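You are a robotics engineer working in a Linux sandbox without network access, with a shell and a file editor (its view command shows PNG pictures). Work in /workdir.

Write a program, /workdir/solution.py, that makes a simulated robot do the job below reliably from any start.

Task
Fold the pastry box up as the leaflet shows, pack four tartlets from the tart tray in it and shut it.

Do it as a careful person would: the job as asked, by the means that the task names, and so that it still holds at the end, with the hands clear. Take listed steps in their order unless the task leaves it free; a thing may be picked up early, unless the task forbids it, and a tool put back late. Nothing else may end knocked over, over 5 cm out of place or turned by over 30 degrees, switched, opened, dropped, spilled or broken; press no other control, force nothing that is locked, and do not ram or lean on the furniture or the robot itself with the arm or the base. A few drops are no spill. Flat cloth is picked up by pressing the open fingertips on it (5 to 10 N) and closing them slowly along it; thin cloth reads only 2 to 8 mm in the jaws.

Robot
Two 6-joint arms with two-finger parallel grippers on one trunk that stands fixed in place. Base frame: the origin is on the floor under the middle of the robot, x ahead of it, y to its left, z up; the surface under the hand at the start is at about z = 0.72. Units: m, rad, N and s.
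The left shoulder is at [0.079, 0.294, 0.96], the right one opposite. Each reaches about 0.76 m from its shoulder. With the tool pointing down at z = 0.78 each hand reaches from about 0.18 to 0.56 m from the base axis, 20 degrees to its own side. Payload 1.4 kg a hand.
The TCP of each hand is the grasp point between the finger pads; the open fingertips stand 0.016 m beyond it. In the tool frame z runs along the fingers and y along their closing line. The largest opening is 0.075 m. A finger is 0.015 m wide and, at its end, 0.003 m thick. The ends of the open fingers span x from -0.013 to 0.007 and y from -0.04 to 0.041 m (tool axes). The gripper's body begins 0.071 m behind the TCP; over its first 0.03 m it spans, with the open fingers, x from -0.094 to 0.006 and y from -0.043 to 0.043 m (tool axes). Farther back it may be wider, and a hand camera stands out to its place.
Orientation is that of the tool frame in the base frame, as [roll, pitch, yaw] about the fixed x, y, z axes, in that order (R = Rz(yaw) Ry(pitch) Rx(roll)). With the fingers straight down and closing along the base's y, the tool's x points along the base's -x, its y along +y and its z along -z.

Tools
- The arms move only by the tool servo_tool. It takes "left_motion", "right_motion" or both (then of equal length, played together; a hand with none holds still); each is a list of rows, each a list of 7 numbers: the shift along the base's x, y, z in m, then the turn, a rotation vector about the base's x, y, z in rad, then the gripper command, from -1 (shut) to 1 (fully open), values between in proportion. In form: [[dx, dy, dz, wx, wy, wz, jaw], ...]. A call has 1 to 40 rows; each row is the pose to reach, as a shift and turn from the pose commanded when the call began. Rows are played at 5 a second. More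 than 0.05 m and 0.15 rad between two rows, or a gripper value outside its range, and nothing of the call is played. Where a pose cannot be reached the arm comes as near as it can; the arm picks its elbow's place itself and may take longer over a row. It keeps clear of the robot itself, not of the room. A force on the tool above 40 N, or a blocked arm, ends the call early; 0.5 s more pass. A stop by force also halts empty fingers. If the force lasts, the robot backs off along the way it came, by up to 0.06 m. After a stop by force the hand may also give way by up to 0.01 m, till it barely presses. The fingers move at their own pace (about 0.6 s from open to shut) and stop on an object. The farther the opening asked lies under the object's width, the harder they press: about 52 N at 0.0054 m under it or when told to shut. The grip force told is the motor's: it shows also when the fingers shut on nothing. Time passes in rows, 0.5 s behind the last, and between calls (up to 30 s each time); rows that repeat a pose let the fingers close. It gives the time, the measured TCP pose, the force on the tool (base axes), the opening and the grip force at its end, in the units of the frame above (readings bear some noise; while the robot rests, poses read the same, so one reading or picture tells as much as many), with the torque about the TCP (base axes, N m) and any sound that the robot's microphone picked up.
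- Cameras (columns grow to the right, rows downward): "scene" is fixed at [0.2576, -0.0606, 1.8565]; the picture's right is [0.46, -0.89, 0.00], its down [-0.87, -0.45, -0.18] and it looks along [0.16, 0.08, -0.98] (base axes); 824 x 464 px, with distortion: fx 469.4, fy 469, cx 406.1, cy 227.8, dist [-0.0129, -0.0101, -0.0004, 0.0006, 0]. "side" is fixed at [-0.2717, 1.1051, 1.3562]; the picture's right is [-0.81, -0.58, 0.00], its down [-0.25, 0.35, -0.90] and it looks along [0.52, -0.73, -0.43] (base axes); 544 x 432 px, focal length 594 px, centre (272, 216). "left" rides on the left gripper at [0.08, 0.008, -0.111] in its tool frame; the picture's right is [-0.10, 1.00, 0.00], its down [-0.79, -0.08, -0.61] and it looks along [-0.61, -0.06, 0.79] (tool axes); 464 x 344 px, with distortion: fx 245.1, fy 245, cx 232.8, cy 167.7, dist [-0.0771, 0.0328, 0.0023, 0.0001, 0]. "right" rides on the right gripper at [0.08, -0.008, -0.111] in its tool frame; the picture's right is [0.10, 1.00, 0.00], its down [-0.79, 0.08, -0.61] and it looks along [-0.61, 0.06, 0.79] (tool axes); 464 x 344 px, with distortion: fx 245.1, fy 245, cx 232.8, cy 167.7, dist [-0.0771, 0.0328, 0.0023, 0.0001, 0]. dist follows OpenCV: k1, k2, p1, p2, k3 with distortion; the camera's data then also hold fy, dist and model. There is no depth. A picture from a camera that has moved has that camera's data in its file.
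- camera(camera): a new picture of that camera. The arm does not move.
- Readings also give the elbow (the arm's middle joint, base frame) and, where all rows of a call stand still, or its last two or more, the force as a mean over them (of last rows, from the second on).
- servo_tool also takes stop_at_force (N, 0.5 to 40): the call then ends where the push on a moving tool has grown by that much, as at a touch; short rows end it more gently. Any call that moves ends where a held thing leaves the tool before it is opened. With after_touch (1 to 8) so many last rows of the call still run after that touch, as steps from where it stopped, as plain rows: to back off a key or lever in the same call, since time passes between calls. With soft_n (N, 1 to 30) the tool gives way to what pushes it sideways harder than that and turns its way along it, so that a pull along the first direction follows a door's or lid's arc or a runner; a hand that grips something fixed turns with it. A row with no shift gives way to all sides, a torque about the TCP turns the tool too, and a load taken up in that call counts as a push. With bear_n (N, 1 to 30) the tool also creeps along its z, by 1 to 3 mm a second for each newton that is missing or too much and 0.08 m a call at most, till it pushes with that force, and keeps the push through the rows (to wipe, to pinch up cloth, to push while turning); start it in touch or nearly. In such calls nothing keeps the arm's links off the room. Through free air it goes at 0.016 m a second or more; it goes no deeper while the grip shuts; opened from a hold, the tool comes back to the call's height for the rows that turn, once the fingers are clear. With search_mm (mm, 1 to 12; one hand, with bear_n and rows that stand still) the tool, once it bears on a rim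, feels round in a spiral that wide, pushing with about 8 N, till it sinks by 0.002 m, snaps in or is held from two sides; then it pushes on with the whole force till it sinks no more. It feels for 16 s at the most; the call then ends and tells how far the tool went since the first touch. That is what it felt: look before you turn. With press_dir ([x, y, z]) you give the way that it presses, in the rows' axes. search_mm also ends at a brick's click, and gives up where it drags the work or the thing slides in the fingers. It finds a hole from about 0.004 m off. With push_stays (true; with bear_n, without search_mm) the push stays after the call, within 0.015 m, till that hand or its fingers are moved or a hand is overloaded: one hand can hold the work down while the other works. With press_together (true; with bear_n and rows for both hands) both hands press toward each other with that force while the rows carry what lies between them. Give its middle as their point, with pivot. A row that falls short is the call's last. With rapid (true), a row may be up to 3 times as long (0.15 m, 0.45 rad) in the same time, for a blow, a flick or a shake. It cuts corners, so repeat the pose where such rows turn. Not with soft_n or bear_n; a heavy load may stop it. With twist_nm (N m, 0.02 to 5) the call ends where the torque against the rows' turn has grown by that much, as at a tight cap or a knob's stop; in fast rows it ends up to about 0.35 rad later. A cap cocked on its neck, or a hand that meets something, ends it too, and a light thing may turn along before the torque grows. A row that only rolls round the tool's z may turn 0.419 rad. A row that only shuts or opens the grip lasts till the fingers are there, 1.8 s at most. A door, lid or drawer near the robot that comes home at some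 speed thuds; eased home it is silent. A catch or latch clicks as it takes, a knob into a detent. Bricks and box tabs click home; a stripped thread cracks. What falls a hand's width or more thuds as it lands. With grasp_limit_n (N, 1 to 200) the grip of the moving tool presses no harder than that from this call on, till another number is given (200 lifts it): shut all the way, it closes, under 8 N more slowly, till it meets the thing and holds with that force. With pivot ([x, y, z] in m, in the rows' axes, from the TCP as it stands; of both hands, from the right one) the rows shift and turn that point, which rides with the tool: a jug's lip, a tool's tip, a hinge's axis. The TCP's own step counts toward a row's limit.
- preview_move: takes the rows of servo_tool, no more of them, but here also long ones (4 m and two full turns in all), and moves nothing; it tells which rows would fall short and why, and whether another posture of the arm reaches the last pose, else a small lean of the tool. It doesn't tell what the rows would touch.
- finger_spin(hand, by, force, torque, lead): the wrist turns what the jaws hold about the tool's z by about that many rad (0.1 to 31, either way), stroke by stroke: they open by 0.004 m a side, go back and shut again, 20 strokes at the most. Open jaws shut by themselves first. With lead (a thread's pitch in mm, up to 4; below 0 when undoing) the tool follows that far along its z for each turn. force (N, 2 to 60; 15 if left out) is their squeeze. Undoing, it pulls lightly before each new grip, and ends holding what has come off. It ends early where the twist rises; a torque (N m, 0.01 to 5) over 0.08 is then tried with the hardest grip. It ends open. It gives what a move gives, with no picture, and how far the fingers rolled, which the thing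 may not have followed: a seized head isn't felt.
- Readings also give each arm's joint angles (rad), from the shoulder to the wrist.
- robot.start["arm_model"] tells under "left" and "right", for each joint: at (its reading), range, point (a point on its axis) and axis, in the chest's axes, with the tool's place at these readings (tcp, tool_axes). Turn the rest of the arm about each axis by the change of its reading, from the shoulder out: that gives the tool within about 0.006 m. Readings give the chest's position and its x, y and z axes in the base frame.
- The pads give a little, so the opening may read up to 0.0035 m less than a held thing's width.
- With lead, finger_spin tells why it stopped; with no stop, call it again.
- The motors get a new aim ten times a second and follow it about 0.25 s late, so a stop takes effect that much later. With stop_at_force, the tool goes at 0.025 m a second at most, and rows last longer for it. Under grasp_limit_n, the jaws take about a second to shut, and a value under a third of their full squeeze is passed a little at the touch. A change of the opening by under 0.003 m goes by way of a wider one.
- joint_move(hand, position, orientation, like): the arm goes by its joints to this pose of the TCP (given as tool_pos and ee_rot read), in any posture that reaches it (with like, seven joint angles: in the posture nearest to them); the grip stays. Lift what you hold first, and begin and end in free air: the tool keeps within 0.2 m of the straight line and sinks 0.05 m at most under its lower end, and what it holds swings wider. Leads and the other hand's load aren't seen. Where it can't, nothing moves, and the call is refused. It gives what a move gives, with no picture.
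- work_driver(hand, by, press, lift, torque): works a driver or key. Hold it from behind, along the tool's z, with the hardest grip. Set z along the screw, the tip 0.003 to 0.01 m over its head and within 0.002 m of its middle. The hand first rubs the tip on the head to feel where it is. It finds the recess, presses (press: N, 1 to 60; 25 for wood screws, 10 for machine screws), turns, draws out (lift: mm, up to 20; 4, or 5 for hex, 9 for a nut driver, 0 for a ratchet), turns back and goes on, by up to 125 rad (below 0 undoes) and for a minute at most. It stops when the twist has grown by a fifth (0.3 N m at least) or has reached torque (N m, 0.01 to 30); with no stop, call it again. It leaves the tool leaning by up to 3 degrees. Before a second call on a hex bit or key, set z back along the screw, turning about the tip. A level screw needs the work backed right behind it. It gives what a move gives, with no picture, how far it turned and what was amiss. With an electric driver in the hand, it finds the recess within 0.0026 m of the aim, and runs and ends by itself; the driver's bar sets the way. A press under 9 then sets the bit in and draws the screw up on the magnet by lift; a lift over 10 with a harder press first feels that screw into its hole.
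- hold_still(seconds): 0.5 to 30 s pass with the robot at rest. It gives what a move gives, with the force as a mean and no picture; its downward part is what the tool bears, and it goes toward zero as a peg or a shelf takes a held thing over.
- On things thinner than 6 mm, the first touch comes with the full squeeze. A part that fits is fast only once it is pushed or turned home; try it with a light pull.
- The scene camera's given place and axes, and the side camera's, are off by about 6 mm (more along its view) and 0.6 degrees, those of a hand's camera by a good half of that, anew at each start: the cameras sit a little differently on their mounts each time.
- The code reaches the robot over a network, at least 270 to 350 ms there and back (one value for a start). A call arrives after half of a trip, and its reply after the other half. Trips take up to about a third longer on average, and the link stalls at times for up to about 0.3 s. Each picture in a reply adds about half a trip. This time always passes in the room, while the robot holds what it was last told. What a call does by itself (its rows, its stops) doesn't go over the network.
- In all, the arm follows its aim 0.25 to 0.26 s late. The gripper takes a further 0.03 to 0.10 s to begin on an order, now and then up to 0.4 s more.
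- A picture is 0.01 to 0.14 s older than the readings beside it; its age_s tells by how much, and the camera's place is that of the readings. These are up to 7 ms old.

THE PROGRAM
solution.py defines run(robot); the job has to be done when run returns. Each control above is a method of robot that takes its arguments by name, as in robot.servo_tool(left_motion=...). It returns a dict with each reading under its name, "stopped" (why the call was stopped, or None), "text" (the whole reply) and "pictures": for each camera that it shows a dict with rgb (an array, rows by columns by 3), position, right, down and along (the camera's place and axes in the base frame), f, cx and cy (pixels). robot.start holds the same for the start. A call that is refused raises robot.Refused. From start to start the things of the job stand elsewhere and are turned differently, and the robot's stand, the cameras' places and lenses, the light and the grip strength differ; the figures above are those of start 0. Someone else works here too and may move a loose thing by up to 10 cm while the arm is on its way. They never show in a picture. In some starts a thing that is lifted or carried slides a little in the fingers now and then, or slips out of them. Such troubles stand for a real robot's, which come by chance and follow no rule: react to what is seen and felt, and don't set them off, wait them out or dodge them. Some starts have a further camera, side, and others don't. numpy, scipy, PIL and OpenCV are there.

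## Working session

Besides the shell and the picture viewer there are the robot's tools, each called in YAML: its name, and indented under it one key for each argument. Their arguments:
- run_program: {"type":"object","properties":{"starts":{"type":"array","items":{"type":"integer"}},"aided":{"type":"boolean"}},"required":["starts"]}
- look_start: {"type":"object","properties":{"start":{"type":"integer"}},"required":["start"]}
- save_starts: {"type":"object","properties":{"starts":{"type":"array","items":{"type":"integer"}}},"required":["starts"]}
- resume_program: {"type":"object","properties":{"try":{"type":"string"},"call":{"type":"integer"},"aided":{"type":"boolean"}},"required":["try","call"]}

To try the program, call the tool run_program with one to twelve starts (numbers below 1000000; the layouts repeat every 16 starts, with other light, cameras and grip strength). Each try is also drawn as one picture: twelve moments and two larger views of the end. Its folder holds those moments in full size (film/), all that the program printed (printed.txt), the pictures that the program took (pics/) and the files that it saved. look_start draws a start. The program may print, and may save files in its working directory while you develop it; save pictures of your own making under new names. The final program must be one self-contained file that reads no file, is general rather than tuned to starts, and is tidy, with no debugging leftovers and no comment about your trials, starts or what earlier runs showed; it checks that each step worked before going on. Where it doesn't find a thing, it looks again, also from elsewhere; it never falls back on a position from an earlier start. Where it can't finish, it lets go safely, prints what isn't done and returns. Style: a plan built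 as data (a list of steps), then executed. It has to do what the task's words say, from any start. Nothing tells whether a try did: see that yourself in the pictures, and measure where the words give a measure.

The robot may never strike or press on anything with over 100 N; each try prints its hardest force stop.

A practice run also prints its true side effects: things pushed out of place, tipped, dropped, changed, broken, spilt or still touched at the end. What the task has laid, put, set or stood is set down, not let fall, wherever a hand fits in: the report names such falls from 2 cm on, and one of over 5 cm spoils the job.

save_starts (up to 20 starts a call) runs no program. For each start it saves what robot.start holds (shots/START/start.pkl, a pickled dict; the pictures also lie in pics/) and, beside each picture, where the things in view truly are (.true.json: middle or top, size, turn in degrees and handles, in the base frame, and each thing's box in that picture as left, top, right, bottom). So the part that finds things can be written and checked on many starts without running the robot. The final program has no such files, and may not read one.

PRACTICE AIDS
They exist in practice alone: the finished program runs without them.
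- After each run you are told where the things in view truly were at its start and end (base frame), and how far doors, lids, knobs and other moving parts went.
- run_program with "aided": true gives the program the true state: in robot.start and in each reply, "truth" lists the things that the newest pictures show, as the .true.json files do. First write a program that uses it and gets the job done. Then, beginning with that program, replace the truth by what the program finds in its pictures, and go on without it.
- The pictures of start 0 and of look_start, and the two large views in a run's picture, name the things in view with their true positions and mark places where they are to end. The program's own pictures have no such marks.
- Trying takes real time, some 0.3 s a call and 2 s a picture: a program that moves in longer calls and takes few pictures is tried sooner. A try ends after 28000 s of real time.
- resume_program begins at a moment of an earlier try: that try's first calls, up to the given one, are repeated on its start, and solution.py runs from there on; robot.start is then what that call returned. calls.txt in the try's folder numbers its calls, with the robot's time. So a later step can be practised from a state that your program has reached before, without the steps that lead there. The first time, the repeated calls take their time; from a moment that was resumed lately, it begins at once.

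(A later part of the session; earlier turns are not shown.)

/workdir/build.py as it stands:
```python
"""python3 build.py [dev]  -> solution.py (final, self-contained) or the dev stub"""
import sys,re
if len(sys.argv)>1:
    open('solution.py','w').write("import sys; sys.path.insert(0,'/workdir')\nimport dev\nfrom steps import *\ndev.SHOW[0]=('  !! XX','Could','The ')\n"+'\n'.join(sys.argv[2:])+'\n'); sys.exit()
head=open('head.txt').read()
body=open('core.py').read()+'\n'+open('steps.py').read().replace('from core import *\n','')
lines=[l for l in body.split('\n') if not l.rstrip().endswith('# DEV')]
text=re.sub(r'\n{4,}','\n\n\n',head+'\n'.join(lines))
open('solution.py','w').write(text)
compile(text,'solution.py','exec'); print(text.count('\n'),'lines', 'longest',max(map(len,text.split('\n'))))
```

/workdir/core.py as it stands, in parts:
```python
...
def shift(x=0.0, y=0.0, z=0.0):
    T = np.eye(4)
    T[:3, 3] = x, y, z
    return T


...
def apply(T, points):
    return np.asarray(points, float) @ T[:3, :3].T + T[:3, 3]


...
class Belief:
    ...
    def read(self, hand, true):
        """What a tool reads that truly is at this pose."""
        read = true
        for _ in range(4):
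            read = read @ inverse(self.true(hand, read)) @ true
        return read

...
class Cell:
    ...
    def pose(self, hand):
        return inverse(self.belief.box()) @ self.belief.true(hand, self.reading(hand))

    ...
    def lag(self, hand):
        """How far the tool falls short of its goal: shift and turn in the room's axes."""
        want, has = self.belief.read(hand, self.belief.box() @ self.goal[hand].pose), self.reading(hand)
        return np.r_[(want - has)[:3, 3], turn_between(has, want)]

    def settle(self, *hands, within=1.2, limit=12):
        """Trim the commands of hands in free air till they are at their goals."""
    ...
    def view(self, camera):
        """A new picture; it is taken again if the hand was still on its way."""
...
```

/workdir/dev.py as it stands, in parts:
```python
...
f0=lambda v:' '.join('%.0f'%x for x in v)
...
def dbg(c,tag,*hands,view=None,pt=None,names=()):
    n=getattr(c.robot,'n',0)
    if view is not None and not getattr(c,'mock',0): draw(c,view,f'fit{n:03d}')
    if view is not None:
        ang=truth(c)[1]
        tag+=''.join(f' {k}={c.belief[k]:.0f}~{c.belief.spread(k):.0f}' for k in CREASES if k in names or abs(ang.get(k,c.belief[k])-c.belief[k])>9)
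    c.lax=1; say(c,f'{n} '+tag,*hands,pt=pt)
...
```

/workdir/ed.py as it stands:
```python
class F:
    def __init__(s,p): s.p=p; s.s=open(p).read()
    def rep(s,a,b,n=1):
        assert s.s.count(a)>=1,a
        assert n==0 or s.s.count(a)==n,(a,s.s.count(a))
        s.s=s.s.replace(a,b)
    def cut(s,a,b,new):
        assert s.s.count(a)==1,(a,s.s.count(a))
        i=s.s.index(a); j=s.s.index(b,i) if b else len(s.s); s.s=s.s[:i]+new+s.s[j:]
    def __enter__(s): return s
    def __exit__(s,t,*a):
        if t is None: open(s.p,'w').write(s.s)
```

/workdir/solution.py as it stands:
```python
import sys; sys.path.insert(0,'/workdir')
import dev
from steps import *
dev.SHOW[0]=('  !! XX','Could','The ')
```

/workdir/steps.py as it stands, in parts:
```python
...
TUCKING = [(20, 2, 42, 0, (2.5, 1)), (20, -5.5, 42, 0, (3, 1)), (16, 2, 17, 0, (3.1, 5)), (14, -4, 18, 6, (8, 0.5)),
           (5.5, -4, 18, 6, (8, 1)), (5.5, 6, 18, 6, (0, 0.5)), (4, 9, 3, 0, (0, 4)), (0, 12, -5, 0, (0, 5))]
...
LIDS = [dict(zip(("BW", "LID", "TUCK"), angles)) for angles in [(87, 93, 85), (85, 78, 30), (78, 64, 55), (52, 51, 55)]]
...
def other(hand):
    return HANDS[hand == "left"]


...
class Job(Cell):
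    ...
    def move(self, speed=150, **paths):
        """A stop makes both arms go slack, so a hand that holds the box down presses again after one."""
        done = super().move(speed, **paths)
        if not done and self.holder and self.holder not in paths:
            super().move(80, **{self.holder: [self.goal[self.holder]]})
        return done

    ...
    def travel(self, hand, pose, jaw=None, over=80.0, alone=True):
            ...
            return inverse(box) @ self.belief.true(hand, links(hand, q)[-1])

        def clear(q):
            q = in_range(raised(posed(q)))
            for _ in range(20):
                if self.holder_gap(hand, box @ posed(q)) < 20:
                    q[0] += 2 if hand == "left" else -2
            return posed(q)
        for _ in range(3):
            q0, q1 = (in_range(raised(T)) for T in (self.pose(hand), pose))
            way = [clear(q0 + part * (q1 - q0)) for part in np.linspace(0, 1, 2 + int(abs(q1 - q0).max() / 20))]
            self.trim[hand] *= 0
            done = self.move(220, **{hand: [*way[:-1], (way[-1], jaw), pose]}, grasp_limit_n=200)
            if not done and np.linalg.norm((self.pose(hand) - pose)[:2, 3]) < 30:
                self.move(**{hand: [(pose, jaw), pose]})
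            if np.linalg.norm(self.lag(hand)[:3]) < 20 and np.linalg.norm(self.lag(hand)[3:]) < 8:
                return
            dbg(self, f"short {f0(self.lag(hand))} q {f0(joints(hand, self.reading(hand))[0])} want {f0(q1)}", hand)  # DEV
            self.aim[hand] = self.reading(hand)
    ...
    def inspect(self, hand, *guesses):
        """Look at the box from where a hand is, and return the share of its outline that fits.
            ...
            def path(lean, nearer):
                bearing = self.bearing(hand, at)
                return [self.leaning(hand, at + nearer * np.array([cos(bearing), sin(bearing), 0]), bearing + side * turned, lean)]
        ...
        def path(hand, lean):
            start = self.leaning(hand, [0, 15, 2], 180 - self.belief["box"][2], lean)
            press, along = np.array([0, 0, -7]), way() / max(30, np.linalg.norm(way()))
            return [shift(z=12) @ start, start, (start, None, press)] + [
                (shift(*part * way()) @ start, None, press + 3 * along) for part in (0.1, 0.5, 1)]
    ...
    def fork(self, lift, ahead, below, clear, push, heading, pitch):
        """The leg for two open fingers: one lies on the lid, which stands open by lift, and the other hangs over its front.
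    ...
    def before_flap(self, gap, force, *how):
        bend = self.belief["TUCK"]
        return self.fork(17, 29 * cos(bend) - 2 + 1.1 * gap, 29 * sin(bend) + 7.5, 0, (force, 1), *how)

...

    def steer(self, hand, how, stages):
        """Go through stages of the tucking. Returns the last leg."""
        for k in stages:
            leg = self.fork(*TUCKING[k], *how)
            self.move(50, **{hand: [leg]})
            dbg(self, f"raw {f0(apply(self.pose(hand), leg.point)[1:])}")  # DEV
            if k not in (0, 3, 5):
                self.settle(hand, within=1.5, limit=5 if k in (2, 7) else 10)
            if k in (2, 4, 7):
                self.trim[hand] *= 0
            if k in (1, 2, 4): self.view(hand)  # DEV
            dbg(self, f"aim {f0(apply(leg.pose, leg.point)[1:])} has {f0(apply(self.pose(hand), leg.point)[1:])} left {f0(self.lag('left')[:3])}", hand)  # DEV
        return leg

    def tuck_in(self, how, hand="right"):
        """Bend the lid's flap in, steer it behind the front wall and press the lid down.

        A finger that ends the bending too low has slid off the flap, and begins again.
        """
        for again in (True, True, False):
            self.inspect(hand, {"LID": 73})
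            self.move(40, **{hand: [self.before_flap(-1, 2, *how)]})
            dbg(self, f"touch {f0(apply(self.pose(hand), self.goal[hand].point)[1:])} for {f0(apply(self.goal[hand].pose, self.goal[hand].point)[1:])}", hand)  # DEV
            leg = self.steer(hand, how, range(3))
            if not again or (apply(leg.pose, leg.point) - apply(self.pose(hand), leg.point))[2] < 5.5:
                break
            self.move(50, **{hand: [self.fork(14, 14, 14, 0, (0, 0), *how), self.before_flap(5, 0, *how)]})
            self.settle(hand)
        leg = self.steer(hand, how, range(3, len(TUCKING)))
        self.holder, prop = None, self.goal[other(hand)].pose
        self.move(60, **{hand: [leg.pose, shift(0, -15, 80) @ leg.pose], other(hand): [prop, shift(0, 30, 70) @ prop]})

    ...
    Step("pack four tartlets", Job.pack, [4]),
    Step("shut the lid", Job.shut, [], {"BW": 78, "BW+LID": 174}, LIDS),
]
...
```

```bash
cd /workdir; grep -E "touch|raw|aim|!!|Try|pushed|==|Could" runs/108_start113/all.txt | cut -c1-180 | head -70
```

```text
623 pushed | l 0.9 19.8 64.5 F 0 -1 2 w0.2 g41 | r -0.9 -99.3 -3.5 F -0 -3 17 w0.0 g44 | box 8 -16 1 y-1 t0 RFE90 LFE89 FW89 WT86 IW93 BW90 LID66 LW87 TUCK58 
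640 touch -86 62 for -90 61 | r -2.8 -49.2 67.3 F -2 -2 2 w75.2 | box 6 -8 1 y-1 t0 RFE90 LFE89 RBE89 LBE89 FW89 WT86 IW93 BW89 LID72 TUCK62 
641 raw -79 53 | box 6 -7 1 y-1 t0 RFE90 LFE89 RBE89 LBE89 FW89 WT86 IW93 BW89 LID72 TUCK77 
641 aim -82 57 has -79 53 left 2 -2 1 | r -2.2 -42.5 62.1 F 2 -1 1 w75.2 | box 6 -7 1 y-1 t0 RFE90 LFE89 RBE89 LBE89 FW89 WT86 IW93 BW89 LID72 TUCK77 
642 raw -70 54 | box 6 -7 1 y-1 t0 LFE89 RBE89 LBE89 FW89 WT86 IW93 BW89 LID70 LW87 TUCK94 
646 aim -75 54 has -72 53 left 2 -2 1 | r -1.6 -35.5 62.2 F -1 -1 0 w75.2 | box 6 -8 1 y-1 t0 LFE89 RBE89 LBE89 FW89 WT86 IW93 BW89 LID69 LW87 TUCK91 
647 raw -70 78 | box 7 -8 1 y-1 t0 RBE89 LBE89 FW89 WT86 IW93 BW89 LID63 RW88 LW87 TUCK94 
651 aim -76 69 has -78 60 left 2 -2 1 | r -1.0 -40.2 57.7 F 3 2 0 w75.2 | box 6 -7 1 y-1 t0 LFE89 RBE89 LBE89 FW89 WT86 IW93 BW89 LID80 LW87 TUCK65 
655 touch -82 65 for -90 61 | r -0.7 -45.3 71.5 F -3 -4 1 w75.2 | box 5 -7 1 y-1 t0 RFE90 LFE89 RBE89 LBE89 FW89 WT86 IW93 BW88 LID70 TUCK60 
656 raw -80 55 | box 5 -7 1 y-1 t0 RFE90 LFE89 RBE89 LBE89 FW89 WT86 IW93 BW88 LID72 TUCK65 
656 aim -82 57 has -80 55 left 3 -4 1 | r -1.2 -43.7 64.7 F 3 2 -0 w75.2 | box 5 -7 1 y-1 t0 RFE90 LFE89 RBE89 LBE89 FW89 WT86 IW93 BW88 LID72 TUCK65 
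657 raw -72 56 | box 5 -8 1 y-1 t0 RBE89 LBE89 FW89 WT86 IW93 BW87 LID70 RW88 LW87 TUCK81 
661 aim -75 54 has -73 56 left 3 -4 1 | r -1.6 -36.4 65.3 F -0 -2 3 w75.2 | box 5 -8 1 y-1 t0 RBE89 LBE89 FW89 WT86 IW93 BW87 LID70 RW88 LW87 TUCK80 
662 raw -66 87 | box 5 -8 1 y-1 t0 RBE89 LBE89 FW89 WT86 IW93 BW87 LID59 RW88 LW87 TUCK80 
666 aim -76 69 has -64 94 left 3 -4 1 | r -2.0 -26.3 92.4 F -3 -7 14 w75.3 | box 5 -8 1 y-1 t0 RBE89 LBE89 FW89 WT86 IW93 BW86 LID57 RW88 LW87 TUCK80 
667 raw -48 61 | box 4 -9 1 y-2 t0 RBE89 LBE89 FW89 WT86 IW93 BW85 LID69 RW88 LW87 TUCK128 
667 aim -71 61 has -48 61 left 3 -4 1 | r -2.2 -10.7 67.3 F 2 -2 1 w75.2 | box 4 -9 1 y-2 t0 RBE89 LBE89 FW89 WT86 IW93 BW85 LID69 RW88 LW87 TUCK128 
668 raw -32 49 | box 4 -9 1 y-2 t0 LS88 RBE89 LBE89 WT86 IW93 BW84 LID62 RW88 LW87 TUCK110 
672 aim -73 37 has -33 58 left 3 -4 1 | r 0.7 2.7 68.2 F 1 -1 3 w75.2 | box 5 -11 1 y-1 t0 RS91 RBE89 LBE89 WT86 IW93 BW82 LID59 RW88 LW87 TUCK103 
673 raw -58 50 | box 2 -25 1 y-1 t0 RBE90 LBE90 FW89 WT86 IW93 BW91 LID54 RW88 LW87 TUCK103 
673 aim -83 38 has -58 50 left 3 -4 1 | r 0.7 -22.4 62.2 F 2 2 3 w75.2 | box 2 -25 1 y-1 t0 RBE90 LBE90 FW89 WT86 IW93 BW91 LID54 RW88 LW87 TUCK103 
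674 raw -44 68 | box 3 -27 1 y-1 t0 RS91 LS88 RBE88 LBE88 WT86 BW71 LID64 RW88 LW87 TUCK102 
677 aim -85 49 has -38 76 left 3 -4 1 | r -0.5 -0.0 78.0 F -1 1 14 w75.2 | box 3 -27 1 y-1 t0 RS91 LS88 RBE88 LBE87 WT86 BW63 LID66 RW88 LW87 TUCK102 
678 raw -37 77 | box 4 -27 1 y-1 t0 RS91 LS88 RBE88 LBE86 WT86 BW62 LID67 RW88 LW87 TUCK103 
681 aim -88 45 has -39 73 left 3 -4 1 | r 0.5 -1.6 75.9 F -3 -1 14 w75.2 | box 4 -27 1 y-1 t0 RS91 LS90 RBE92 LBE91 WT86 BW64 LID67 RW88 LW90 TUCK104 
  !! 686 shut the lid failed: the box does not look shut
Try 1 to shut the lid failed: the box does not look shut.
  !! tray moved 0 -50
715 pushed | l 2.3 24.6 61.3 F 2 -0 -0 w0.2 g44 | r -4.6 -96.7 -3.1 F 0 -0 15 w0.1 g41 | box 6 -6 1 y-1 t0 RFE90 RBE89 FW89 WT87 IW92 BW84 LID83 RW89 LW89 TUCK66 
731 touch -78 60 for -88 59 | r -2.7 -41.6 66.7 F -3 -2 1 w74.6 | box 6 -9 1 y-1 t0 RFE90 RBE89 LBE89 FW89 WT87 IW92 BW82 LID77 LW89 TUCK67 
732 raw -74 54 | box 6 -9 1 y-1 t0 RFE90 RBE89 LBE89 FW89 WT87 IW92 BW82 LID78 LW89 TUCK75 
732 aim -82 57 has -74 54 left 4 -7 1 | r -2.4 -37.8 63.3 F 5 3 -1 w74.6 | box 6 -9 1 y-1 t0 RFE90 RBE89 LBE89 FW89 WT87 IW92 BW82 LID78 LW89 TUCK75 
733 raw -66 55 | box 6 -9 1 y-2 t0 RBE89 LBE89 FW89 WT87 IW92 BW82 LID75 RW89 LW89 TUCK86 
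737 aim -75 54 has -70 55 left 4 -8 2 | r -1.2 -33.5 63.9 F -4 -3 1 w75.0 | box 6 -9 1 y-1 t0 RBE89 LBE89 FW89 WT87 IW92 BW82 LID76 RW89 LW89 TUCK86 
738 raw -75 63 | box 7 -9 1 y-1 t0 RBE89 LBE89 FW89 WT87 IW92 BW83 LID82 RW89 LW89 TUCK75 
742 aim -76 69 has -75 60 left 4 -8 2 | r -1.4 -37.3 57.3 F 1 -0 0 w74.8 | box 7 -9 1 y-1 t0 RFE90 RBE89 LBE89 FW89 WT87 IW92 BW84 LID85 LW89 TUCK70 
747 touch -74 67 for -88 59 | r 0.6 -37.6 74.5 F 1 0 0 w74.8 | box 6 -8 1 y-1 t0 RBE89 LBE89 FW89 WT87 IW92 BW82 LID72 RW89 LW89 TUCK67 
748 raw -68 60 | box 6 -8 1 y-2 t0 RBE89 LBE89 FW89 WT87 IW92 BW82 LID72 RW89 LW89 TUCK69 
748 aim -82 57 has -68 60 left 5 -9 2 | r -0.7 -31.9 70.7 F -0 1 1 w74.8 | box 6 -8 1 y-2 t0 RBE89 LBE89 FW89 WT87 IW92 BW82 LID72 RW89 LW89 TUCK69 
749 raw -61 61 | box 6 -8 1 y-2 t0 RBE89 LBE89 FW89 WT87 IW92 BW81 LID70 RW89 LW89 TUCK70 
753 aim -75 54 has -62 63 left 5 -9 2 | r -0.6 -25.3 72.3 F -1 -2 5 w75.0 g2 | box 7 -8 1 y-1 t0 RBE89 LBE89 FW89 WT87 IW92 BW81 LID69 RW89 LW89 TUCK70 
754 raw -52 93 | box 6 -9 1 y-2 t0 RBE89 LBE89 FW89 WT87 IW92 BW79 LID59 RW89 LW89 TUCK69 
758 aim -76 69 has -51 94 left 5 -9 2 | r -1.6 -13.8 94.6 F -6 -6 14 w75.1 g2 | box 6 -10 1 y-2 t0 RBE89 LBE89 FW89 WT87 IW92 BW78 LID60 RW89 LW89 TUCK69 
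759 raw -26 66 | box 6 -13 1 y-1 t0 RS92 LS92 RBE89 LBE89 WT87 BW74 LID62 RW89 LW88 TUCK95 
759 aim -71 61 has -26 66 left 5 -9 2 | r 0.4 10.2 75.6 F 4 1 1 w74.9 | box 6 -13 1 y-1 t0 RS92 LS92 RBE89 LBE89 WT87 BW74 LID62 RW89 LW88 TUCK95 
760 raw -28 52 | box 8 -12 1 y-1 t0 LS92 RBE89 LBE89 WT87 IW92 BW76 LID68 RW89 LW89 TUCK95 
764 aim -73 37 has -31 59 left 5 -9 2 | r 0.5 4.9 69.8 F -1 -2 4 w75.2 g2 | box 8 -12 1 y-1 t0 RS92 LS92 RBE89 LBE89 WT87 BW75 LID64 RW89 LW89 TUCK82 
765 raw -57 51 | box 6 -32 1 y-1 t0 LS92 RBE89 LBE89 WT87 IW92 BW78 LID65 RW89 LW89 TUCK82 
765 aim -83 38 has -57 51 left 5 -9 2 | r 2.5 -22.0 64.0 F 0 2 3 w75.2 | box 6 -32 1 y-1 t0 LS92 RBE89 LBE89 WT87 IW92 BW78 LID65 RW89 LW89 TUCK82 
766 raw -46 71 | box 7 -34 1 y-1 t0 RS92 LS92 RBE88 LBE88 WT87 BW65 LID66 RW89 LW88 TUCK82 
769 aim -85 49 has -39 78 left 5 -9 2 | r 0.7 -1.4 79.9 F -3 1 14 w75.2 g2 | box 7 -34 1 y-1 t0 RS92 LS92 RBE88 LBE88 WT87 BW57 LID70 RW89 LW88 TUCK81 
770 raw -37 78 | box 7 -34 1 y-1 t0 RS92 LS92 RBE88 LBE88 WT87 BW56 LID70 RW89 LW88 TUCK82 
773 aim -88 45 has -40 77 left 5 -9 2 | r 3.2 -2.1 78.9 F -1 3 16 w74.9 | box 8 -34 1 y-1 t0 RS91 LS91 RBE90 LBE91 WT87 BW58 LID70 RW88 LW88 TUCK81 
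  !! 778 shut the lid failed: the box does not look shut
Try 2 to shut the lid failed: the box does not look shut.
  !! tray moved 1 -5
808 pushed | l 5.2 -10.6 126.0 F 1 1 20 w0.0 g42 | r -1.8 -97.1 -3.3 F 0 -1 14 w0.0 g44 | box 8 -9 1 y-1 t0 LS92 RFE90 FW89 WT89 IW90 LID65 RW90 LW90 TUCK67 
824 touch -83 58 for -87 58 | r -5.1 -46.2 64.5 F -1 -1 1 w75.0 | box 6 -12 1 y-1 t0 RFE90 RBE90 LBE90 FW89 WT89 IW90 BW91 LID70 LW89 TUCK80 
825 raw -77 50 | box 6 -12 1 y-1 t0 RFE90 RBE90 LBE90 FW89 WT89 IW90 BW91 LID71 LW89 TUCK92 
825 aim -82 57 has -77 50 left 0 5 -20 | r -4.8 -40.9 59.3 F 2 0 2 w75.0 | box 6 -12 1 y-1 t0 RFE90 RBE90 LBE90 FW89 WT89 IW90 BW91 LID71 LW89 TUCK92 
826 raw -71 52 | box 6 -12 1 y-1 t0 RBE90 LBE90 FW89 WT89 IW90 BW91 LID70 RW90 LW89 TUCK103 
830 aim -75 54 has -73 55 left 1 6 -20 | r -0.5 -36.8 63.6 F 1 -1 1 w75.0 | box 6 -13 1 y-1 t0 RBE90 LBE90 FW89 WT89 IW90 BW91 LID67 RW90 LW89 TUCK97 
831 raw -66 70 | box 10 -13 1 y-1 t0 RBE89 LBE89 FW89 WT89 IW90 BW81 LID76 RW90 LW89 TUCK103 
835 aim -76 69 has -68 66 left 9 -5 1 | r 1.6 -30.8 63.9 F 3 -0 4 w75.0 | box 9 -11 1 y-1 t0 RBE89 LBE89 FW89 WT89 IW90 BW82 LID80 RW90 LW89 TUCK103 
836 raw -63 59 | box 7 -9 1 y-2 t0 RBE89 LBE89 FW89 WT89 IW90 BW83 LID82 RW90 LW89 TUCK110 
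836 aim -71 61 has -63 59 left 9 -5 1 | r -2.4 -26.0 63.9 F -1 -8 2 w75.0 | box 7 -9 1 y-2 t0 RBE89 LBE89 FW89 WT89 IW90 BW83 LID82 RW90 LW89 TUCK110 
837 raw -65 39 | box 7 -9 1 y-2 t0 RFE90 RBE89 LBE89 FW89 WT89 IW90 BW85 LID89 LW89 TUCK110 
841 aim -73 37 has -66 40 left 9 -5 1 | r -2.4 -29.6 48.6 F 2 -2 0 w75.0 | box 7 -9 1 y-2 t0 RFE90 RBE89 LBE89 FW89 WT89 IW90 BW85 LID88 LW89 TUCK109 
842 raw -83 37 | box 6 -14 1 y-2 t0 RFE90 RBE89 LBE89 FW89 WT89 IW90 BW85 LID89 LW89 TUCK86 
842 aim -83 38 has -83 37 left 9 -5 1 | r -6.1 -46.4 45.8 F 2 0 0 w74.9 | box 6 -14 1 y-2 t0 RFE90 RBE89 LBE89 FW89 WT89 IW90 BW85 LID89 LW89 TUCK86 
```

```bash
cd /workdir; cat > /tmp/e.py <<'E'
import sys; sys.path.insert(0,'/workdir')
from ed import F
with F('/workdir/steps.py') as f:
    s=open('/workdir/steps.py').read()
    f.rep('''    def steer(self, hand, how, stages):
        """Go through stages of the tucking. Returns the last leg."""
        for k in stages:
            leg = self.fork(*TUCKING[k], *how)
''','''    def steer(self, hand, how, stages, roll=0.0):
        """Go through stages of the tucking; in the first two, roll keeps the lid lower. Returns the last leg."""
        for k in stages:
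            lift, ahead, below, clear, push = TUCKING[k]
            leg = self.fork(lift, ahead, below, clear - roll * (k < 2), push, *how)
''')
    f.rep("            if k in (1, 2, 4): self.view(hand)  # DEV\n","")
    a=s.index('    def tuck_in(self, how'); b=s.index('        self.holder, prop = None, self.goal[other(hand)].pose')
    f.rep(s[a:b], '''    def bend_flap(self, hand, how):
        """Bend the lid's flap in and get the fingertip onto its face. Returns whether that worked.

        A finger that ends too high is caught on the flap's edge, and one that ends too low has slid off.
        """
        for attempt in range(3):
            self.inspect(hand, {"LID": 73})
            self.move(40, **{hand: [self.before_flap(-1, 2, *how)]})
            dbg(self, f"touch {f0(apply(self.pose(hand), self.goal[hand].point)[1:])} for {f0(apply(self.goal[hand].pose, self.goal[hand].point)[1:])} LID {self.belief['LID']:.1f}", hand)  # DEV
            leg = self.steer(hand, how, range(3), 1.5 + attempt + 0.8 * np.clip(73.5 - self.belief["LID"], 0, 5))
            if -5.5 < (apply(self.pose(hand), leg.point) - apply(leg.pose, leg.point))[2] < 13:
                return True
            self.move(50, **{hand: [self.fork(14, 14, 14, 0, (0, 0), *how), self.before_flap(5, 0, *how)]})
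            self.settle(hand)
        return False

    def tuck_in(self, how, hand="right"):
        """Bend the lid's flap in, steer it behind the front wall and press the lid down."""
        leg = self.steer(hand, how, range(3, len(TUCKING))) if self.bend_flap(hand, how) else self.goal[hand]
''')
    f.rep('''{"BW": 78, "BW+LID": 174}, LIDS),''','''{"BW": 78, "BW+LID": 174}, LIDS, 1),''')
E
python3 /tmp/e.py; python3 build.py dev; python3 -m pyflakes steps.py 2>/dev/null | grep -v "undefined name" | head -3
```

```text
(no output)
```

resume_program:
  try: "107_start113"
  call: 613
  aided: true

```text
start 113: the program ran to its end; ended at 1517 s after 59 calls; force stops 0; side effects: none; picture: runs/109_start113/film.png
truly, at the start (base frame, m): pastry box middle [0.283, 0.138, 0.721], turned 21.0 degrees; tartlet middle [0.472, -0.081, 0.733], turned -27.0 degrees; pastry box inside top [0.282, 0.14, 0.723], turned 21.0 degrees; tartlet middle [0.542, -0.051, 0.733], turned -4.0 degrees; tartlet middle [0.326, -0.127, 0.733], turned -73.0 degrees; tartlet middle [0.397, -0.096, 0.733], turned -50.0 degrees; pastry box right side middle [0.377, 0.174, 0.721], turned to 0.0 degrees (shut 90.0, open 0.0); tart tray middle [0.434, -0.089, 0.724], turned -73.0 degrees; pastry box right back ear middle [0.339, 0.271, 0.721], turned to 0.0 degrees (shut 90.0, open 0.0); pastry box back wall middle [0.246, 0.237, 0.721], turned to -0.0 degrees (shut 90.0, open 0.0); pastry box right front ear middle [0.414, 0.074, 0.721], turned to 0.0 degrees (shut 90.0, open 0.0); hopper lid middle [0.31, -0.357, 0.736], turned -90.0 degrees; pastry box front wall middle [0.32, 0.04, 0.721], turned to -0.0 degrees (shut 90.0, open 0.0); pastry box wall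 top middle [0.328, 0.019, 0.721], turned to 0.0 degrees (shut 90.0, open 0.0); pastry box inner wall middle [0.336, -0.001, 0.721], turned to 0.0 degrees (shut 90.0, open 0.0); pastry box left side middle [0.189, 0.103, 0.721], turned to 0.0 degrees (shut 90.0, open 0.0)
truly, at the end (base frame, m): pastry box middle [0.383, 0.064, 0.721], turned 0.0 degrees; tartlet middle [0.422, 0.103, 0.732], turned 1.0 degrees; pastry box inside top [0.383, 0.065, 0.723], turned 0.0 degrees; tartlet middle [0.357, 0.103, 0.732], turned -31.0 degrees; tartlet middle [0.417, 0.032, 0.732], turned -36.0 degrees; tartlet middle [0.35, 0.033, 0.732], turned -71.0 degrees; seal ring middle [0.295, -0.532, 0.724], turned -90.0 degrees; pump valve middle [0.22, -0.457, 0.73], turned -90.0 degrees; seal ring middle [0.295, -0.457, 0.724], turned -90.0 degrees; pump barrel middle [0.38, -0.457, 0.755], turned -90.0 degrees; hopper lid middle [0.31, -0.357, 0.736], turned -90.0 degrees; push bar middle [0.202, -0.7, 0.732], turned -90.0 degrees; piston middle [0.455, -0.532, 0.769], turned -90.0 degrees; piston middle [0.455, -0.457, 0.769], turned -90.0 degrees; jam filler base middle [0.359, -0.7, 0.753], turned -90.0 degrees; pastry box left lid wing middle [0.306, 0.137, 0.828], turned to 86.7 degrees (shut 90.0, open 0.0)
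truly, parts that move: pastry box right side turns from 90 (shut) to 0 (open) degrees: 0 at the start, 0 to 90.8 on the way, 90.7 at the end; pastry box right back ear turns from 90 (shut) to 0 (open) degrees: 0 at the start, 0 to 90 on the way, 88.6 at the end; pastry box back wall turns from 90 (shut) to 0 (open) degrees: -0 at the start, -0 to 90.7 on the way, 77.2 at the end; pastry box right front ear turns from 90 (shut) to 0 (open) degrees: 0 at the start, 0 to 0 on the way, 0 at the end; pastry box front wall turns from 90 (shut) to 0 (open) degrees: -0 at the start, -0 to 89.2 on the way, 89.2 at the end; pastry box wall top turns from 90 (shut) to 0 (open) degrees: 0 at the start, 0 to 85.8 on the way, 85.8 at the end; pastry box inner wall turns from 90 (shut) to 0 (open) degrees: 0 at the start, 0 to 93.2 on the way, 93.1 at the end; pastry box left side turns from 90 (shut) to 0 (open) degrees: 0 at the start, 0 to 88.6 on the way, 88.5 at the end
Could not shut the lid: the box does not look shut. Not done: shut the lid.
```

```bash
cd /workdir; grep -E "touch|raw|aim|!!|Try|pushed|==|Could" runs/109_start113/all.txt | cut -c1-180 | head -50
```

```text
625 pushed | l 0.5 19.1 65.2 F 1 -0 3 w0.2 g41 | r -2.5 -100.9 -3.2 F -1 -0 14 w0.0 g44 | box 7 -11 1 y-1 t0 LFE89 FW89 WT86 IW93 BW90 LID68 RW88 LW87 TUCK58 
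642 touch -85 64 for -90 61 LID 68.9 | r -2.7 -47.8 69.1 F 1 2 1 w74.9 | box 6 -7 1 y-1 t0 RBE90 LBE90 FW89 WT86 IW93 BW90 LID70 RW88 LW87 TUCK64 
643 raw -83 62 | box 6 -7 1 y-1 t0 RBE90 LBE90 FW89 WT86 IW93 BW90 LID70 RW88 LW87 TUCK67 
643 aim -82 57 has -83 62 left 3 -3 2 | r -3.0 -46.0 68.0 F -1 -3 3 w74.9 | box 6 -7 1 y-1 t0 RBE90 LBE90 FW89 WT86 IW93 BW90 LID70 RW88 LW87 TUCK67 
644 raw -79 63 | box 6 -7 1 y-1 t0 RBE90 LBE90 FW89 WT86 IW93 BW90 LID69 RW88 LW87 TUCK75 
647 aim -75 54 has -69 52 left 3 -3 2 | r -1.0 -32.3 57.9 F -0 -3 3 w74.9 | box 6 -7 1 y-1 t0 RBE90 LBE90 FW89 WT86 IW93 BW90 LID73 RW88 LW87 TUCK104 
648 raw -70 63 | box 6 -7 1 y-1 t0 RBE90 LBE90 FW89 WT86 IW93 BW90 LID73 RW88 LW87 TUCK105 
651 aim -76 69 has -70 67 left 3 -3 2 | r -1.0 -32.7 65.1 F -4 -5 3 w74.9 | box 6 -7 1 y-1 t0 RBE90 LBE90 FW89 WT86 IW93 BW90 LID72 RW88 LW87 TUCK105 
652 raw -66 58 | box 4 -6 1 y-2 t0 RBE90 LBE90 FW89 WT86 IW93 BW90 LID75 RW88 LW87 TUCK109 
652 aim -71 61 has -66 58 left 3 -3 2 | r -4.0 -28.9 61.5 F -4 -8 2 w74.9 | box 4 -6 1 y-2 t0 RBE90 LBE90 FW89 WT86 IW93 BW90 LID75 RW88 LW87 TUCK109 
653 raw -68 34 | box 4 -6 1 y-2 t0 RBE90 LBE90 FW89 WT86 IW93 BW90 LID84 RW88 LW87 TUCK109 
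656 aim -73 37 has -68 42 left 3 -3 2 | r -4.3 -31.9 51.6 F -3 -6 1 w74.9 | box 4 -6 1 y-2 t0 RBE90 LBE90 FW89 WT86 IW93 BW90 LID81 RW88 LW87 TUCK110 
657 raw -82 39 | box 4 -8 1 y-2 t0 RBE89 LBE89 FW89 WT86 IW93 BW87 LID82 RW88 LW87 TUCK87 
657 aim -83 38 has -82 39 left 3 -3 2 | r -3.3 -45.3 47.8 F 3 2 2 w74.9 | box 4 -8 1 y-2 t0 RBE89 LBE89 FW89 WT86 IW93 BW87 LID82 RW88 LW87 TUCK87 
658 raw -87 47 | box 4 -8 1 y-2 t0 RBE89 LBE89 FW89 WT86 IW93 BW88 LID87 RW88 LW87 TUCK47 
661 aim -85 49 has -87 48 left 3 -3 2 | r -3.3 -49.4 46.4 F 1 2 3 w74.8 | box 4 -8 1 y-2 t0 RBE89 LBE89 FW89 WT86 IW93 BW88 LID88 RW88 LW87 TUCK43 
662 raw -86 47 | box 4 -8 1 y-2 t0 RBE89 LBE89 FW89 WT86 IW93 BW87 LID89 RW88 LW87 TUCK40 
665 aim -88 45 has -87 46 left 3 -3 2 | r -3.5 -49.8 43.9 F -2 -2 6 w74.8 | box 4 -8 1 y-2 t0 RBE89 LBE89 FW89 WT86 IW93 BW87 LID90 RW88 LW87 TUCK31 
  !! 671 shut the lid failed: the box does not look shut
Try 1 to shut the lid failed: the box does not look shut.
Could not shut the lid: the box does not look shut. Not done: shut the lid.
```

```bash
cd /workdir; cat > /tmp/e.py <<'E'
import sys; sys.path.insert(0,'/workdir')
from ed import F
with F('/workdir/steps.py') as f:
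    s=open('/workdir/steps.py').read()
    a=s.index('    def steer(self, hand'); b=s.index('        self.holder, prop = None, self.goal[other(hand)].pose')
    f.rep(s[a:b], '''    def steer(self, hand, how, stages, roll=0.0):
        """Go through stages of the tucking, rolled so as to keep the lid lower. Returns how much too high the fingertip ends."""
        for k in stages:
            lift, ahead, below, clear, push = TUCKING[k]
            leg = self.fork(lift, ahead, below, clear - roll, push, *how)
            self.move(50, **{hand: [leg]})
            dbg(self, f"raw {f0(apply(self.pose(hand), leg.point)[1:])}")  # DEV
            if k not in (0, 3, 5):
                self.settle(hand, within=1.5, limit=5 if k in (2, 7) else 10)
            if k == 4 and self.lag(hand)[2] < -2.5:
                self.settle(hand, within=2, limit=10)
            if k in (2, 4, 7):
                self.trim[hand] *= 0
            dbg(self, f"aim {f0(apply(leg.pose, leg.point)[1:])} has {f0(apply(self.pose(hand), leg.point)[1:])} left {f0(self.lag('left')[:3])}", hand)  # DEV
        return (apply(self.pose(hand), leg.point) - apply(leg.pose, leg.point))[2]

    def tuck_in(self, how, hand="right"):
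        """Bend the lid's flap in, steer it behind the front wall and press the lid down.

        A finger that ends the bending too high is caught on the flap's edge, and one that ends too low has slid off.
        """
        for attempt in range(3):
            self.inspect(hand, {"LID": 73})
            roll = 0.8 * np.clip(73.5 - self.belief["LID"], 0, 5)
            self.move(40, **{hand: [self.before_flap(-1, 2, *how)]})
            dbg(self, f"touch {f0(apply(self.pose(hand), self.goal[hand].point)[1:])} for {f0(apply(self.goal[hand].pose, self.goal[hand].point)[1:])} LID {self.belief['LID']:.1f}", hand)  # DEV
            self.steer(hand, how, (0, 1), roll + 1.5 + attempt)
            if -5.5 < self.steer(hand, how, (2,), roll) < 13:
                self.steer(hand, how, (3, 4), roll)
                self.steer(hand, how, (5, 6, 7))
                break
            self.move(50, **{hand: [self.fork(14, 14, 14, 0, (0, 0), *how), self.before_flap(5, 0, *how)]})
            self.settle(hand)
        last = self.goal[hand].pose
''')
    f.rep("{hand: [leg.pose, shift(0, -15, 80) @ leg.pose], other(hand): [prop,","{hand: [last, shift(0, -15, 80) @ last], other(hand): [prop,")
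E
python3 /tmp/e.py; python3 build.py dev; sed -n '/def tuck_in/,/def shut/p' steps.py | tail -6
```

```text
            self.settle(hand)
        last = self.goal[hand].pose
        self.holder, prop = None, self.goal[other(hand)].pose
        self.move(60, **{hand: [last, shift(0, -15, 80) @ last], other(hand): [prop, shift(0, 30, 70) @ prop]})

    def shut(self):
```

resume_program:
  try: "107_start113"
  call: 613
  aided: true

```text
start 113: the program ran to its end; ended at 1537 s after 74 calls; force stops 0; side effects: none; picture: runs/110_start113/film.png
truly, at the start (base frame, m): pastry box middle [0.283, 0.138, 0.721], turned 21.0 degrees; tartlet middle [0.472, -0.081, 0.733], turned -27.0 degrees; pastry box inside top [0.282, 0.14, 0.723], turned 21.0 degrees; tartlet middle [0.542, -0.051, 0.733], turned -4.0 degrees; tartlet middle [0.326, -0.127, 0.733], turned -73.0 degrees; tartlet middle [0.397, -0.096, 0.733], turned -50.0 degrees; pastry box right side middle [0.377, 0.174, 0.721], turned to 0.0 degrees (shut 90.0, open 0.0); tart tray middle [0.434, -0.089, 0.724], turned -73.0 degrees; pastry box right back ear middle [0.339, 0.271, 0.721], turned to 0.0 degrees (shut 90.0, open 0.0); pastry box back wall middle [0.246, 0.237, 0.721], turned to -0.0 degrees (shut 90.0, open 0.0); pastry box right front ear middle [0.414, 0.074, 0.721], turned to 0.0 degrees (shut 90.0, open 0.0); hopper lid middle [0.31, -0.357, 0.736], turned -90.0 degrees; pastry box front wall middle [0.32, 0.04, 0.721], turned to -0.0 degrees (shut 90.0, open 0.0); pastry box wall top middle [0.328, 0.019, 0.721], turned to 0.0 degrees (shut 90.0, open 0.0); pastry box inner wall middle [0.336, -0.001, 0.721], turned to 0.0 degrees (shut 90.0, open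 0.0); pastry box left side middle [0.189, 0.103, 0.721], turned to 0.0 degrees (shut 90.0, open 0.0)
truly, at the end (base frame, m): pastry box middle [0.379, 0.051, 0.721], turned 1.0 degrees; tartlet middle [0.418, 0.092, 0.732], turned 2.0 degrees; pastry box inside top [0.379, 0.052, 0.723], turned 1.0 degrees; tartlet middle [0.352, 0.09, 0.732], turned -30.0 degrees; tartlet middle [0.413, 0.02, 0.732], turned -36.0 degrees; tartlet middle [0.346, 0.02, 0.732], turned -70.0 degrees; seal ring middle [0.295, -0.532, 0.724], turned -90.0 degrees; pump valve middle [0.22, -0.457, 0.73], turned -90.0 degrees; seal ring middle [0.295, -0.457, 0.724], turned -90.0 degrees; pump barrel middle [0.38, -0.457, 0.755], turned -90.0 degrees; hopper lid middle [0.31, -0.357, 0.736], turned -90.0 degrees; push bar middle [0.202, -0.7, 0.732], turned -90.0 degrees; piston middle [0.455, -0.532, 0.769], turned -90.0 degrees; piston middle [0.455, -0.457, 0.769], turned -90.0 degrees; jam filler base middle [0.359, -0.7, 0.753], turned -90.0 degrees; pastry box left lid wing middle [0.3, 0.139, 0.833], turned to 86.7 degrees (shut 90.0, open 0.0)
truly, parts that move: pastry box right side turns from 90 (shut) to 0 (open) degrees: 0 at the start, 0 to 90.8 on the way, 90.6 at the end; pastry box right back ear turns from 90 (shut) to 0 (open) degrees: 0 at the start, 0 to 90 on the way, 88.5 at the end; pastry box back wall turns from 90 (shut) to 0 (open) degrees: -0 at the start, -0 to 90.7 on the way, 75.3 at the end; pastry box right front ear turns from 90 (shut) to 0 (open) degrees: 0 at the start, 0 to 0 on the way, 0 at the end; pastry box front wall turns from 90 (shut) to 0 (open) degrees: -0 at the start, -0 to 89.2 on the way, 89.2 at the end; pastry box wall top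 turns from 90 (shut) to 0 (open) degrees: 0 at the start, 0 to 85.8 on the way, 85.8 at the end; pastry box inner wall turns from 90 (shut) to 0 (open) degrees: 0 at the start, 0 to 93.2 on the way, 93.1 at the end; pastry box left side turns from 90 (shut) to 0 (open) degrees: 0 at the start, 0 to 88.6 on the way, 88.5 at the end
Could not shut the lid: the box does not look shut. Not done: shut the lid.
```

```bash
cd /workdir; grep -E "touch|raw|aim|!!|Try|pushed|==|Could" runs/110_start113/all.txt | cut -c1-180 | head -50
```

```text
623 pushed | l 1.3 20.2 65.3 F 1 -1 2 w0.2 g41 | r -1.6 -99.7 -3.5 F -1 -1 16 w0.0 g44 | box 8 -16 1 y-1 t0 LFE89 FW89 WT86 IW93 BW90 LID65 RW88 LW87 TUCK58 
640 touch -84 63 for -90 61 LID 70.1 | r -3.2 -47.2 68.4 F 3 0 1 w75.0 | box 5 -8 1 y-1 t0 RBE89 LBE89 FW89 WT86 IW93 BW88 LID72 RW88 LW87 TUCK64 
641 raw -80 61 | box 5 -8 1 y-1 t0 RBE89 LBE89 FW89 WT86 IW93 BW88 LID71 RW88 LW87 TUCK73 
641 aim -82 57 has -80 61 left 3 -3 1 | r -3.3 -43.1 67.3 F -1 -2 2 w75.0 | box 5 -8 1 y-1 t0 RBE89 LBE89 FW89 WT86 IW93 BW88 LID71 RW88 LW87 TUCK73 
642 raw -78 60 | box 5 -8 1 y-1 t0 RBE89 LBE89 FW89 WT86 IW93 BW88 LID71 RW88 LW87 TUCK77 
645 aim -75 54 has -77 58 left 3 -3 1 | r -3.7 -40.3 64.2 F -5 -11 9 w75.0 | box 5 -8 1 y-1 t0 RBE89 LBE89 FW89 WT86 IW93 BW88 LID71 RW88 LW87 TUCK79 
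646 raw -73 62 | box 5 -8 1 y-1 t0 RBE89 LBE89 FW89 WT86 IW93 BW89 LID80 RW88 LW87 TUCK86 
649 aim -76 69 has -76 63 left 3 -3 1 | r -1.5 -38.3 59.1 F 3 1 1 w75.0 | box 5 -8 1 y-1 t0 RBE89 LBE89 FW89 WT86 IW93 BW89 LID80 RW88 LW87 TUCK72 
652 touch -84 62 for -90 61 LID 70.0 | r -2.3 -47.3 67.8 F -1 -2 0 w75.0 | box 5 -7 1 y-1 t0 RBE89 LBE89 FW89 WT86 IW93 BW87 LID73 RW88 LW87 TUCK61 
653 raw -82 61 | box 5 -7 1 y-1 t0 RBE89 LBE89 FW89 WT86 IW93 BW87 LID73 RW88 LW87 TUCK63 
653 aim -82 57 has -82 61 left 3 -4 1 | r -2.6 -45.5 67.3 F -3 -4 2 w75.0 | box 5 -7 1 y-1 t0 RBE89 LBE89 FW89 WT86 IW93 BW87 LID73 RW88 LW87 TUCK63 
654 raw -81 62 | box 5 -7 2 y-1 t0 RBE89 LBE89 FW89 WT86 IW93 BW86 LID73 RW88 LW87 TUCK64 
657 aim -75 54 has -81 62 left 3 -4 1 | r -3.3 -43.6 66.8 F -3 -12 11 w75.0 | box 5 -7 1 y-2 t0 RBE89 LBE89 FW89 WT86 IW93 BW86 LID74 RW88 LW87 TUCK63 
658 raw -74 92 | box 5 -8 1 y-2 t0 RBE89 LBE89 FW89 WT86 IW93 BW85 LID64 RW88 LW87 TUCK62 
661 aim -76 69 has -72 98 left 3 -4 2 | r -3.3 -34.7 94.6 F -6 -10 15 w75.1 | box 5 -8 1 y-2 t0 RBE89 LBE89 FW89 WT86 IW93 BW85 LID62 RW88 LW87 TUCK62 
667 touch -82 65 for -90 61 LID 69.9 | r -0.9 -45.1 70.8 F -2 -1 1 w75.0 | box 4 -9 1 y-1 t0 RBE89 LBE89 FW89 WT86 IW93 BW83 LID75 RW88 LW87 TUCK60 
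668 raw -80 66 | box 4 -9 1 y-2 t0 RBE89 LBE89 FW89 WT86 IW93 BW82 LID76 RW88 LW87 TUCK60 
668 aim -82 57 has -80 66 left 2 -5 1 | r -1.3 -43.0 70.8 F -3 -5 3 w75.0 | box 4 -9 1 y-2 t0 RBE89 LBE89 FW89 WT86 IW93 BW82 LID76 RW88 LW87 TUCK60 
669 raw -79 67 | box 4 -9 1 y-2 t0 RBE89 LBE89 FW89 WT86 IW93 BW81 LID76 RW88 LW87 TUCK61 
672 aim -75 54 has -78 66 left 2 -5 1 | r -2.1 -41.1 71.0 F -2 -12 12 w75.1 | box 4 -9 1 y-2 t0 RBE89 LBE89 FW89 WT86 IW93 BW81 LID76 RW88 LW87 TUCK60 
673 raw -71 95 | box 4 -9 1 y-2 t0 RBE89 LBE89 FW89 WT86 IW93 BW81 LID66 RW88 LW87 TUCK59 
676 aim -76 69 has -70 99 left 2 -5 2 | r -1.6 -33.0 95.9 F -2 -8 16 w75.1 | box 4 -9 1 y-2 t0 RBE89 LBE88 FW89 WT86 IW93 BW81 LID65 RW88 LW87 TUCK59 
  !! 686 shut the lid failed: the box does not look shut
Try 1 to shut the lid failed: the box does not look shut.
Could not shut the lid: the box does not look shut. Not done: shut the lid.
```

```bash
cd /workdir; cat > /tmp/e.py <<'E'
import sys; sys.path.insert(0,'/workdir')
from ed import F
with F('/workdir/steps.py') as f:
    f.rep('''    def steer(self, hand, how, stages, roll=0.0):
        """Go through stages of the tucking, rolled so as to keep the lid lower. Returns how much too high the fingertip ends."""
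        for k in stages:
            lift, ahead, below, clear, push = TUCKING[k]
            leg = self.fork(lift, ahead, below, clear - roll, push, *how)
''','''    def steer(self, hand, how, stages):
        """Go through stages of the tucking. Returns how much too high the fingertip ends."""
        for k in stages:
            leg = self.fork(*TUCKING[k], *how)
''')
    f.rep('''        for attempt in range(3):
            self.inspect(hand, {"LID": 73})
            roll = 0.8 * np.clip(73.5 - self.belief["LID"], 0, 5)
''','''        for _ in range(3):
            self.inspect(hand, {"LID": 73})
''')
    f.rep('''            self.steer(hand, how, (0, 1), roll + 1.5 + attempt)
            if -5.5 < self.steer(hand, how, (2,), roll) < 13:
                self.steer(hand, how, (3, 4), roll)
                self.steer(hand, how, (5, 6, 7))
''','''            if -5.5 < self.steer(hand, how, range(3)) < 13:
                self.steer(hand, how, range(3, len(TUCKING)))
''')
    f.rep('LIDS, 1),','LIDS, 3),')
E
python3 /tmp/e.py; python3 build.py; python3 -m py_compile solution.py && python3 -c "import solution; print(len(solution.PLAN))"; grep -n "DEV\|dbg\|mock\|truth\|open(" solution.py; sed -n '/def steer/,/def shut/p' solution.py; wc -l solution.py; cp solution.py old/solution_111.py
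```

```text
1809 lines longest 162
22
    def steer(self, hand, how, stages):
        """Go through stages of the tucking. Returns how much too high the fingertip ends."""
        for k in stages:
            leg = self.fork(*TUCKING[k], *how)
            self.move(50, **{hand: [leg]})
            if k not in (0, 3, 5):
                self.settle(hand, within=1.5, limit=5 if k in (2, 7) else 10)
            if k == 4 and self.lag(hand)[2] < -2.5:
                self.settle(hand, within=2, limit=10)
            if k in (2, 4, 7):
                self.trim[hand] *= 0
        return (apply(self.pose(hand), leg.point) - apply(leg.pose, leg.point))[2]

    def tuck_in(self, how, hand="right"):
        """Bend the lid's flap in, steer it behind the front wall and press the lid down.

        A finger that ends the bending too high is caught on the flap's edge, and one that ends too low has slid off.
        """
        for _ in range(3):
            self.inspect(hand, {"LID": 73})
            self.move(40, **{hand: [self.before_flap(-1, 2, *how)]})
            if -5.5 < self.steer(hand, how, range(3)) < 13:
                self.steer(hand, how, range(3, len(TUCKING)))
                break
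            self.move(50, **{hand: [self.fork(14, 14, 14, 0, (0, 0), *how), self.before_flap(5, 0, *how)]})
            self.settle(hand)
        last = self.goal[hand].pose
        self.holder, prop = None, self.goal[other(hand)].pose
        self.move(60, **{hand: [last, shift(0, -15, 80) @ last], other(hand): [prop, shift(0, 30, 70) @ prop]})

    def shut(self):
1809 solution.py
```

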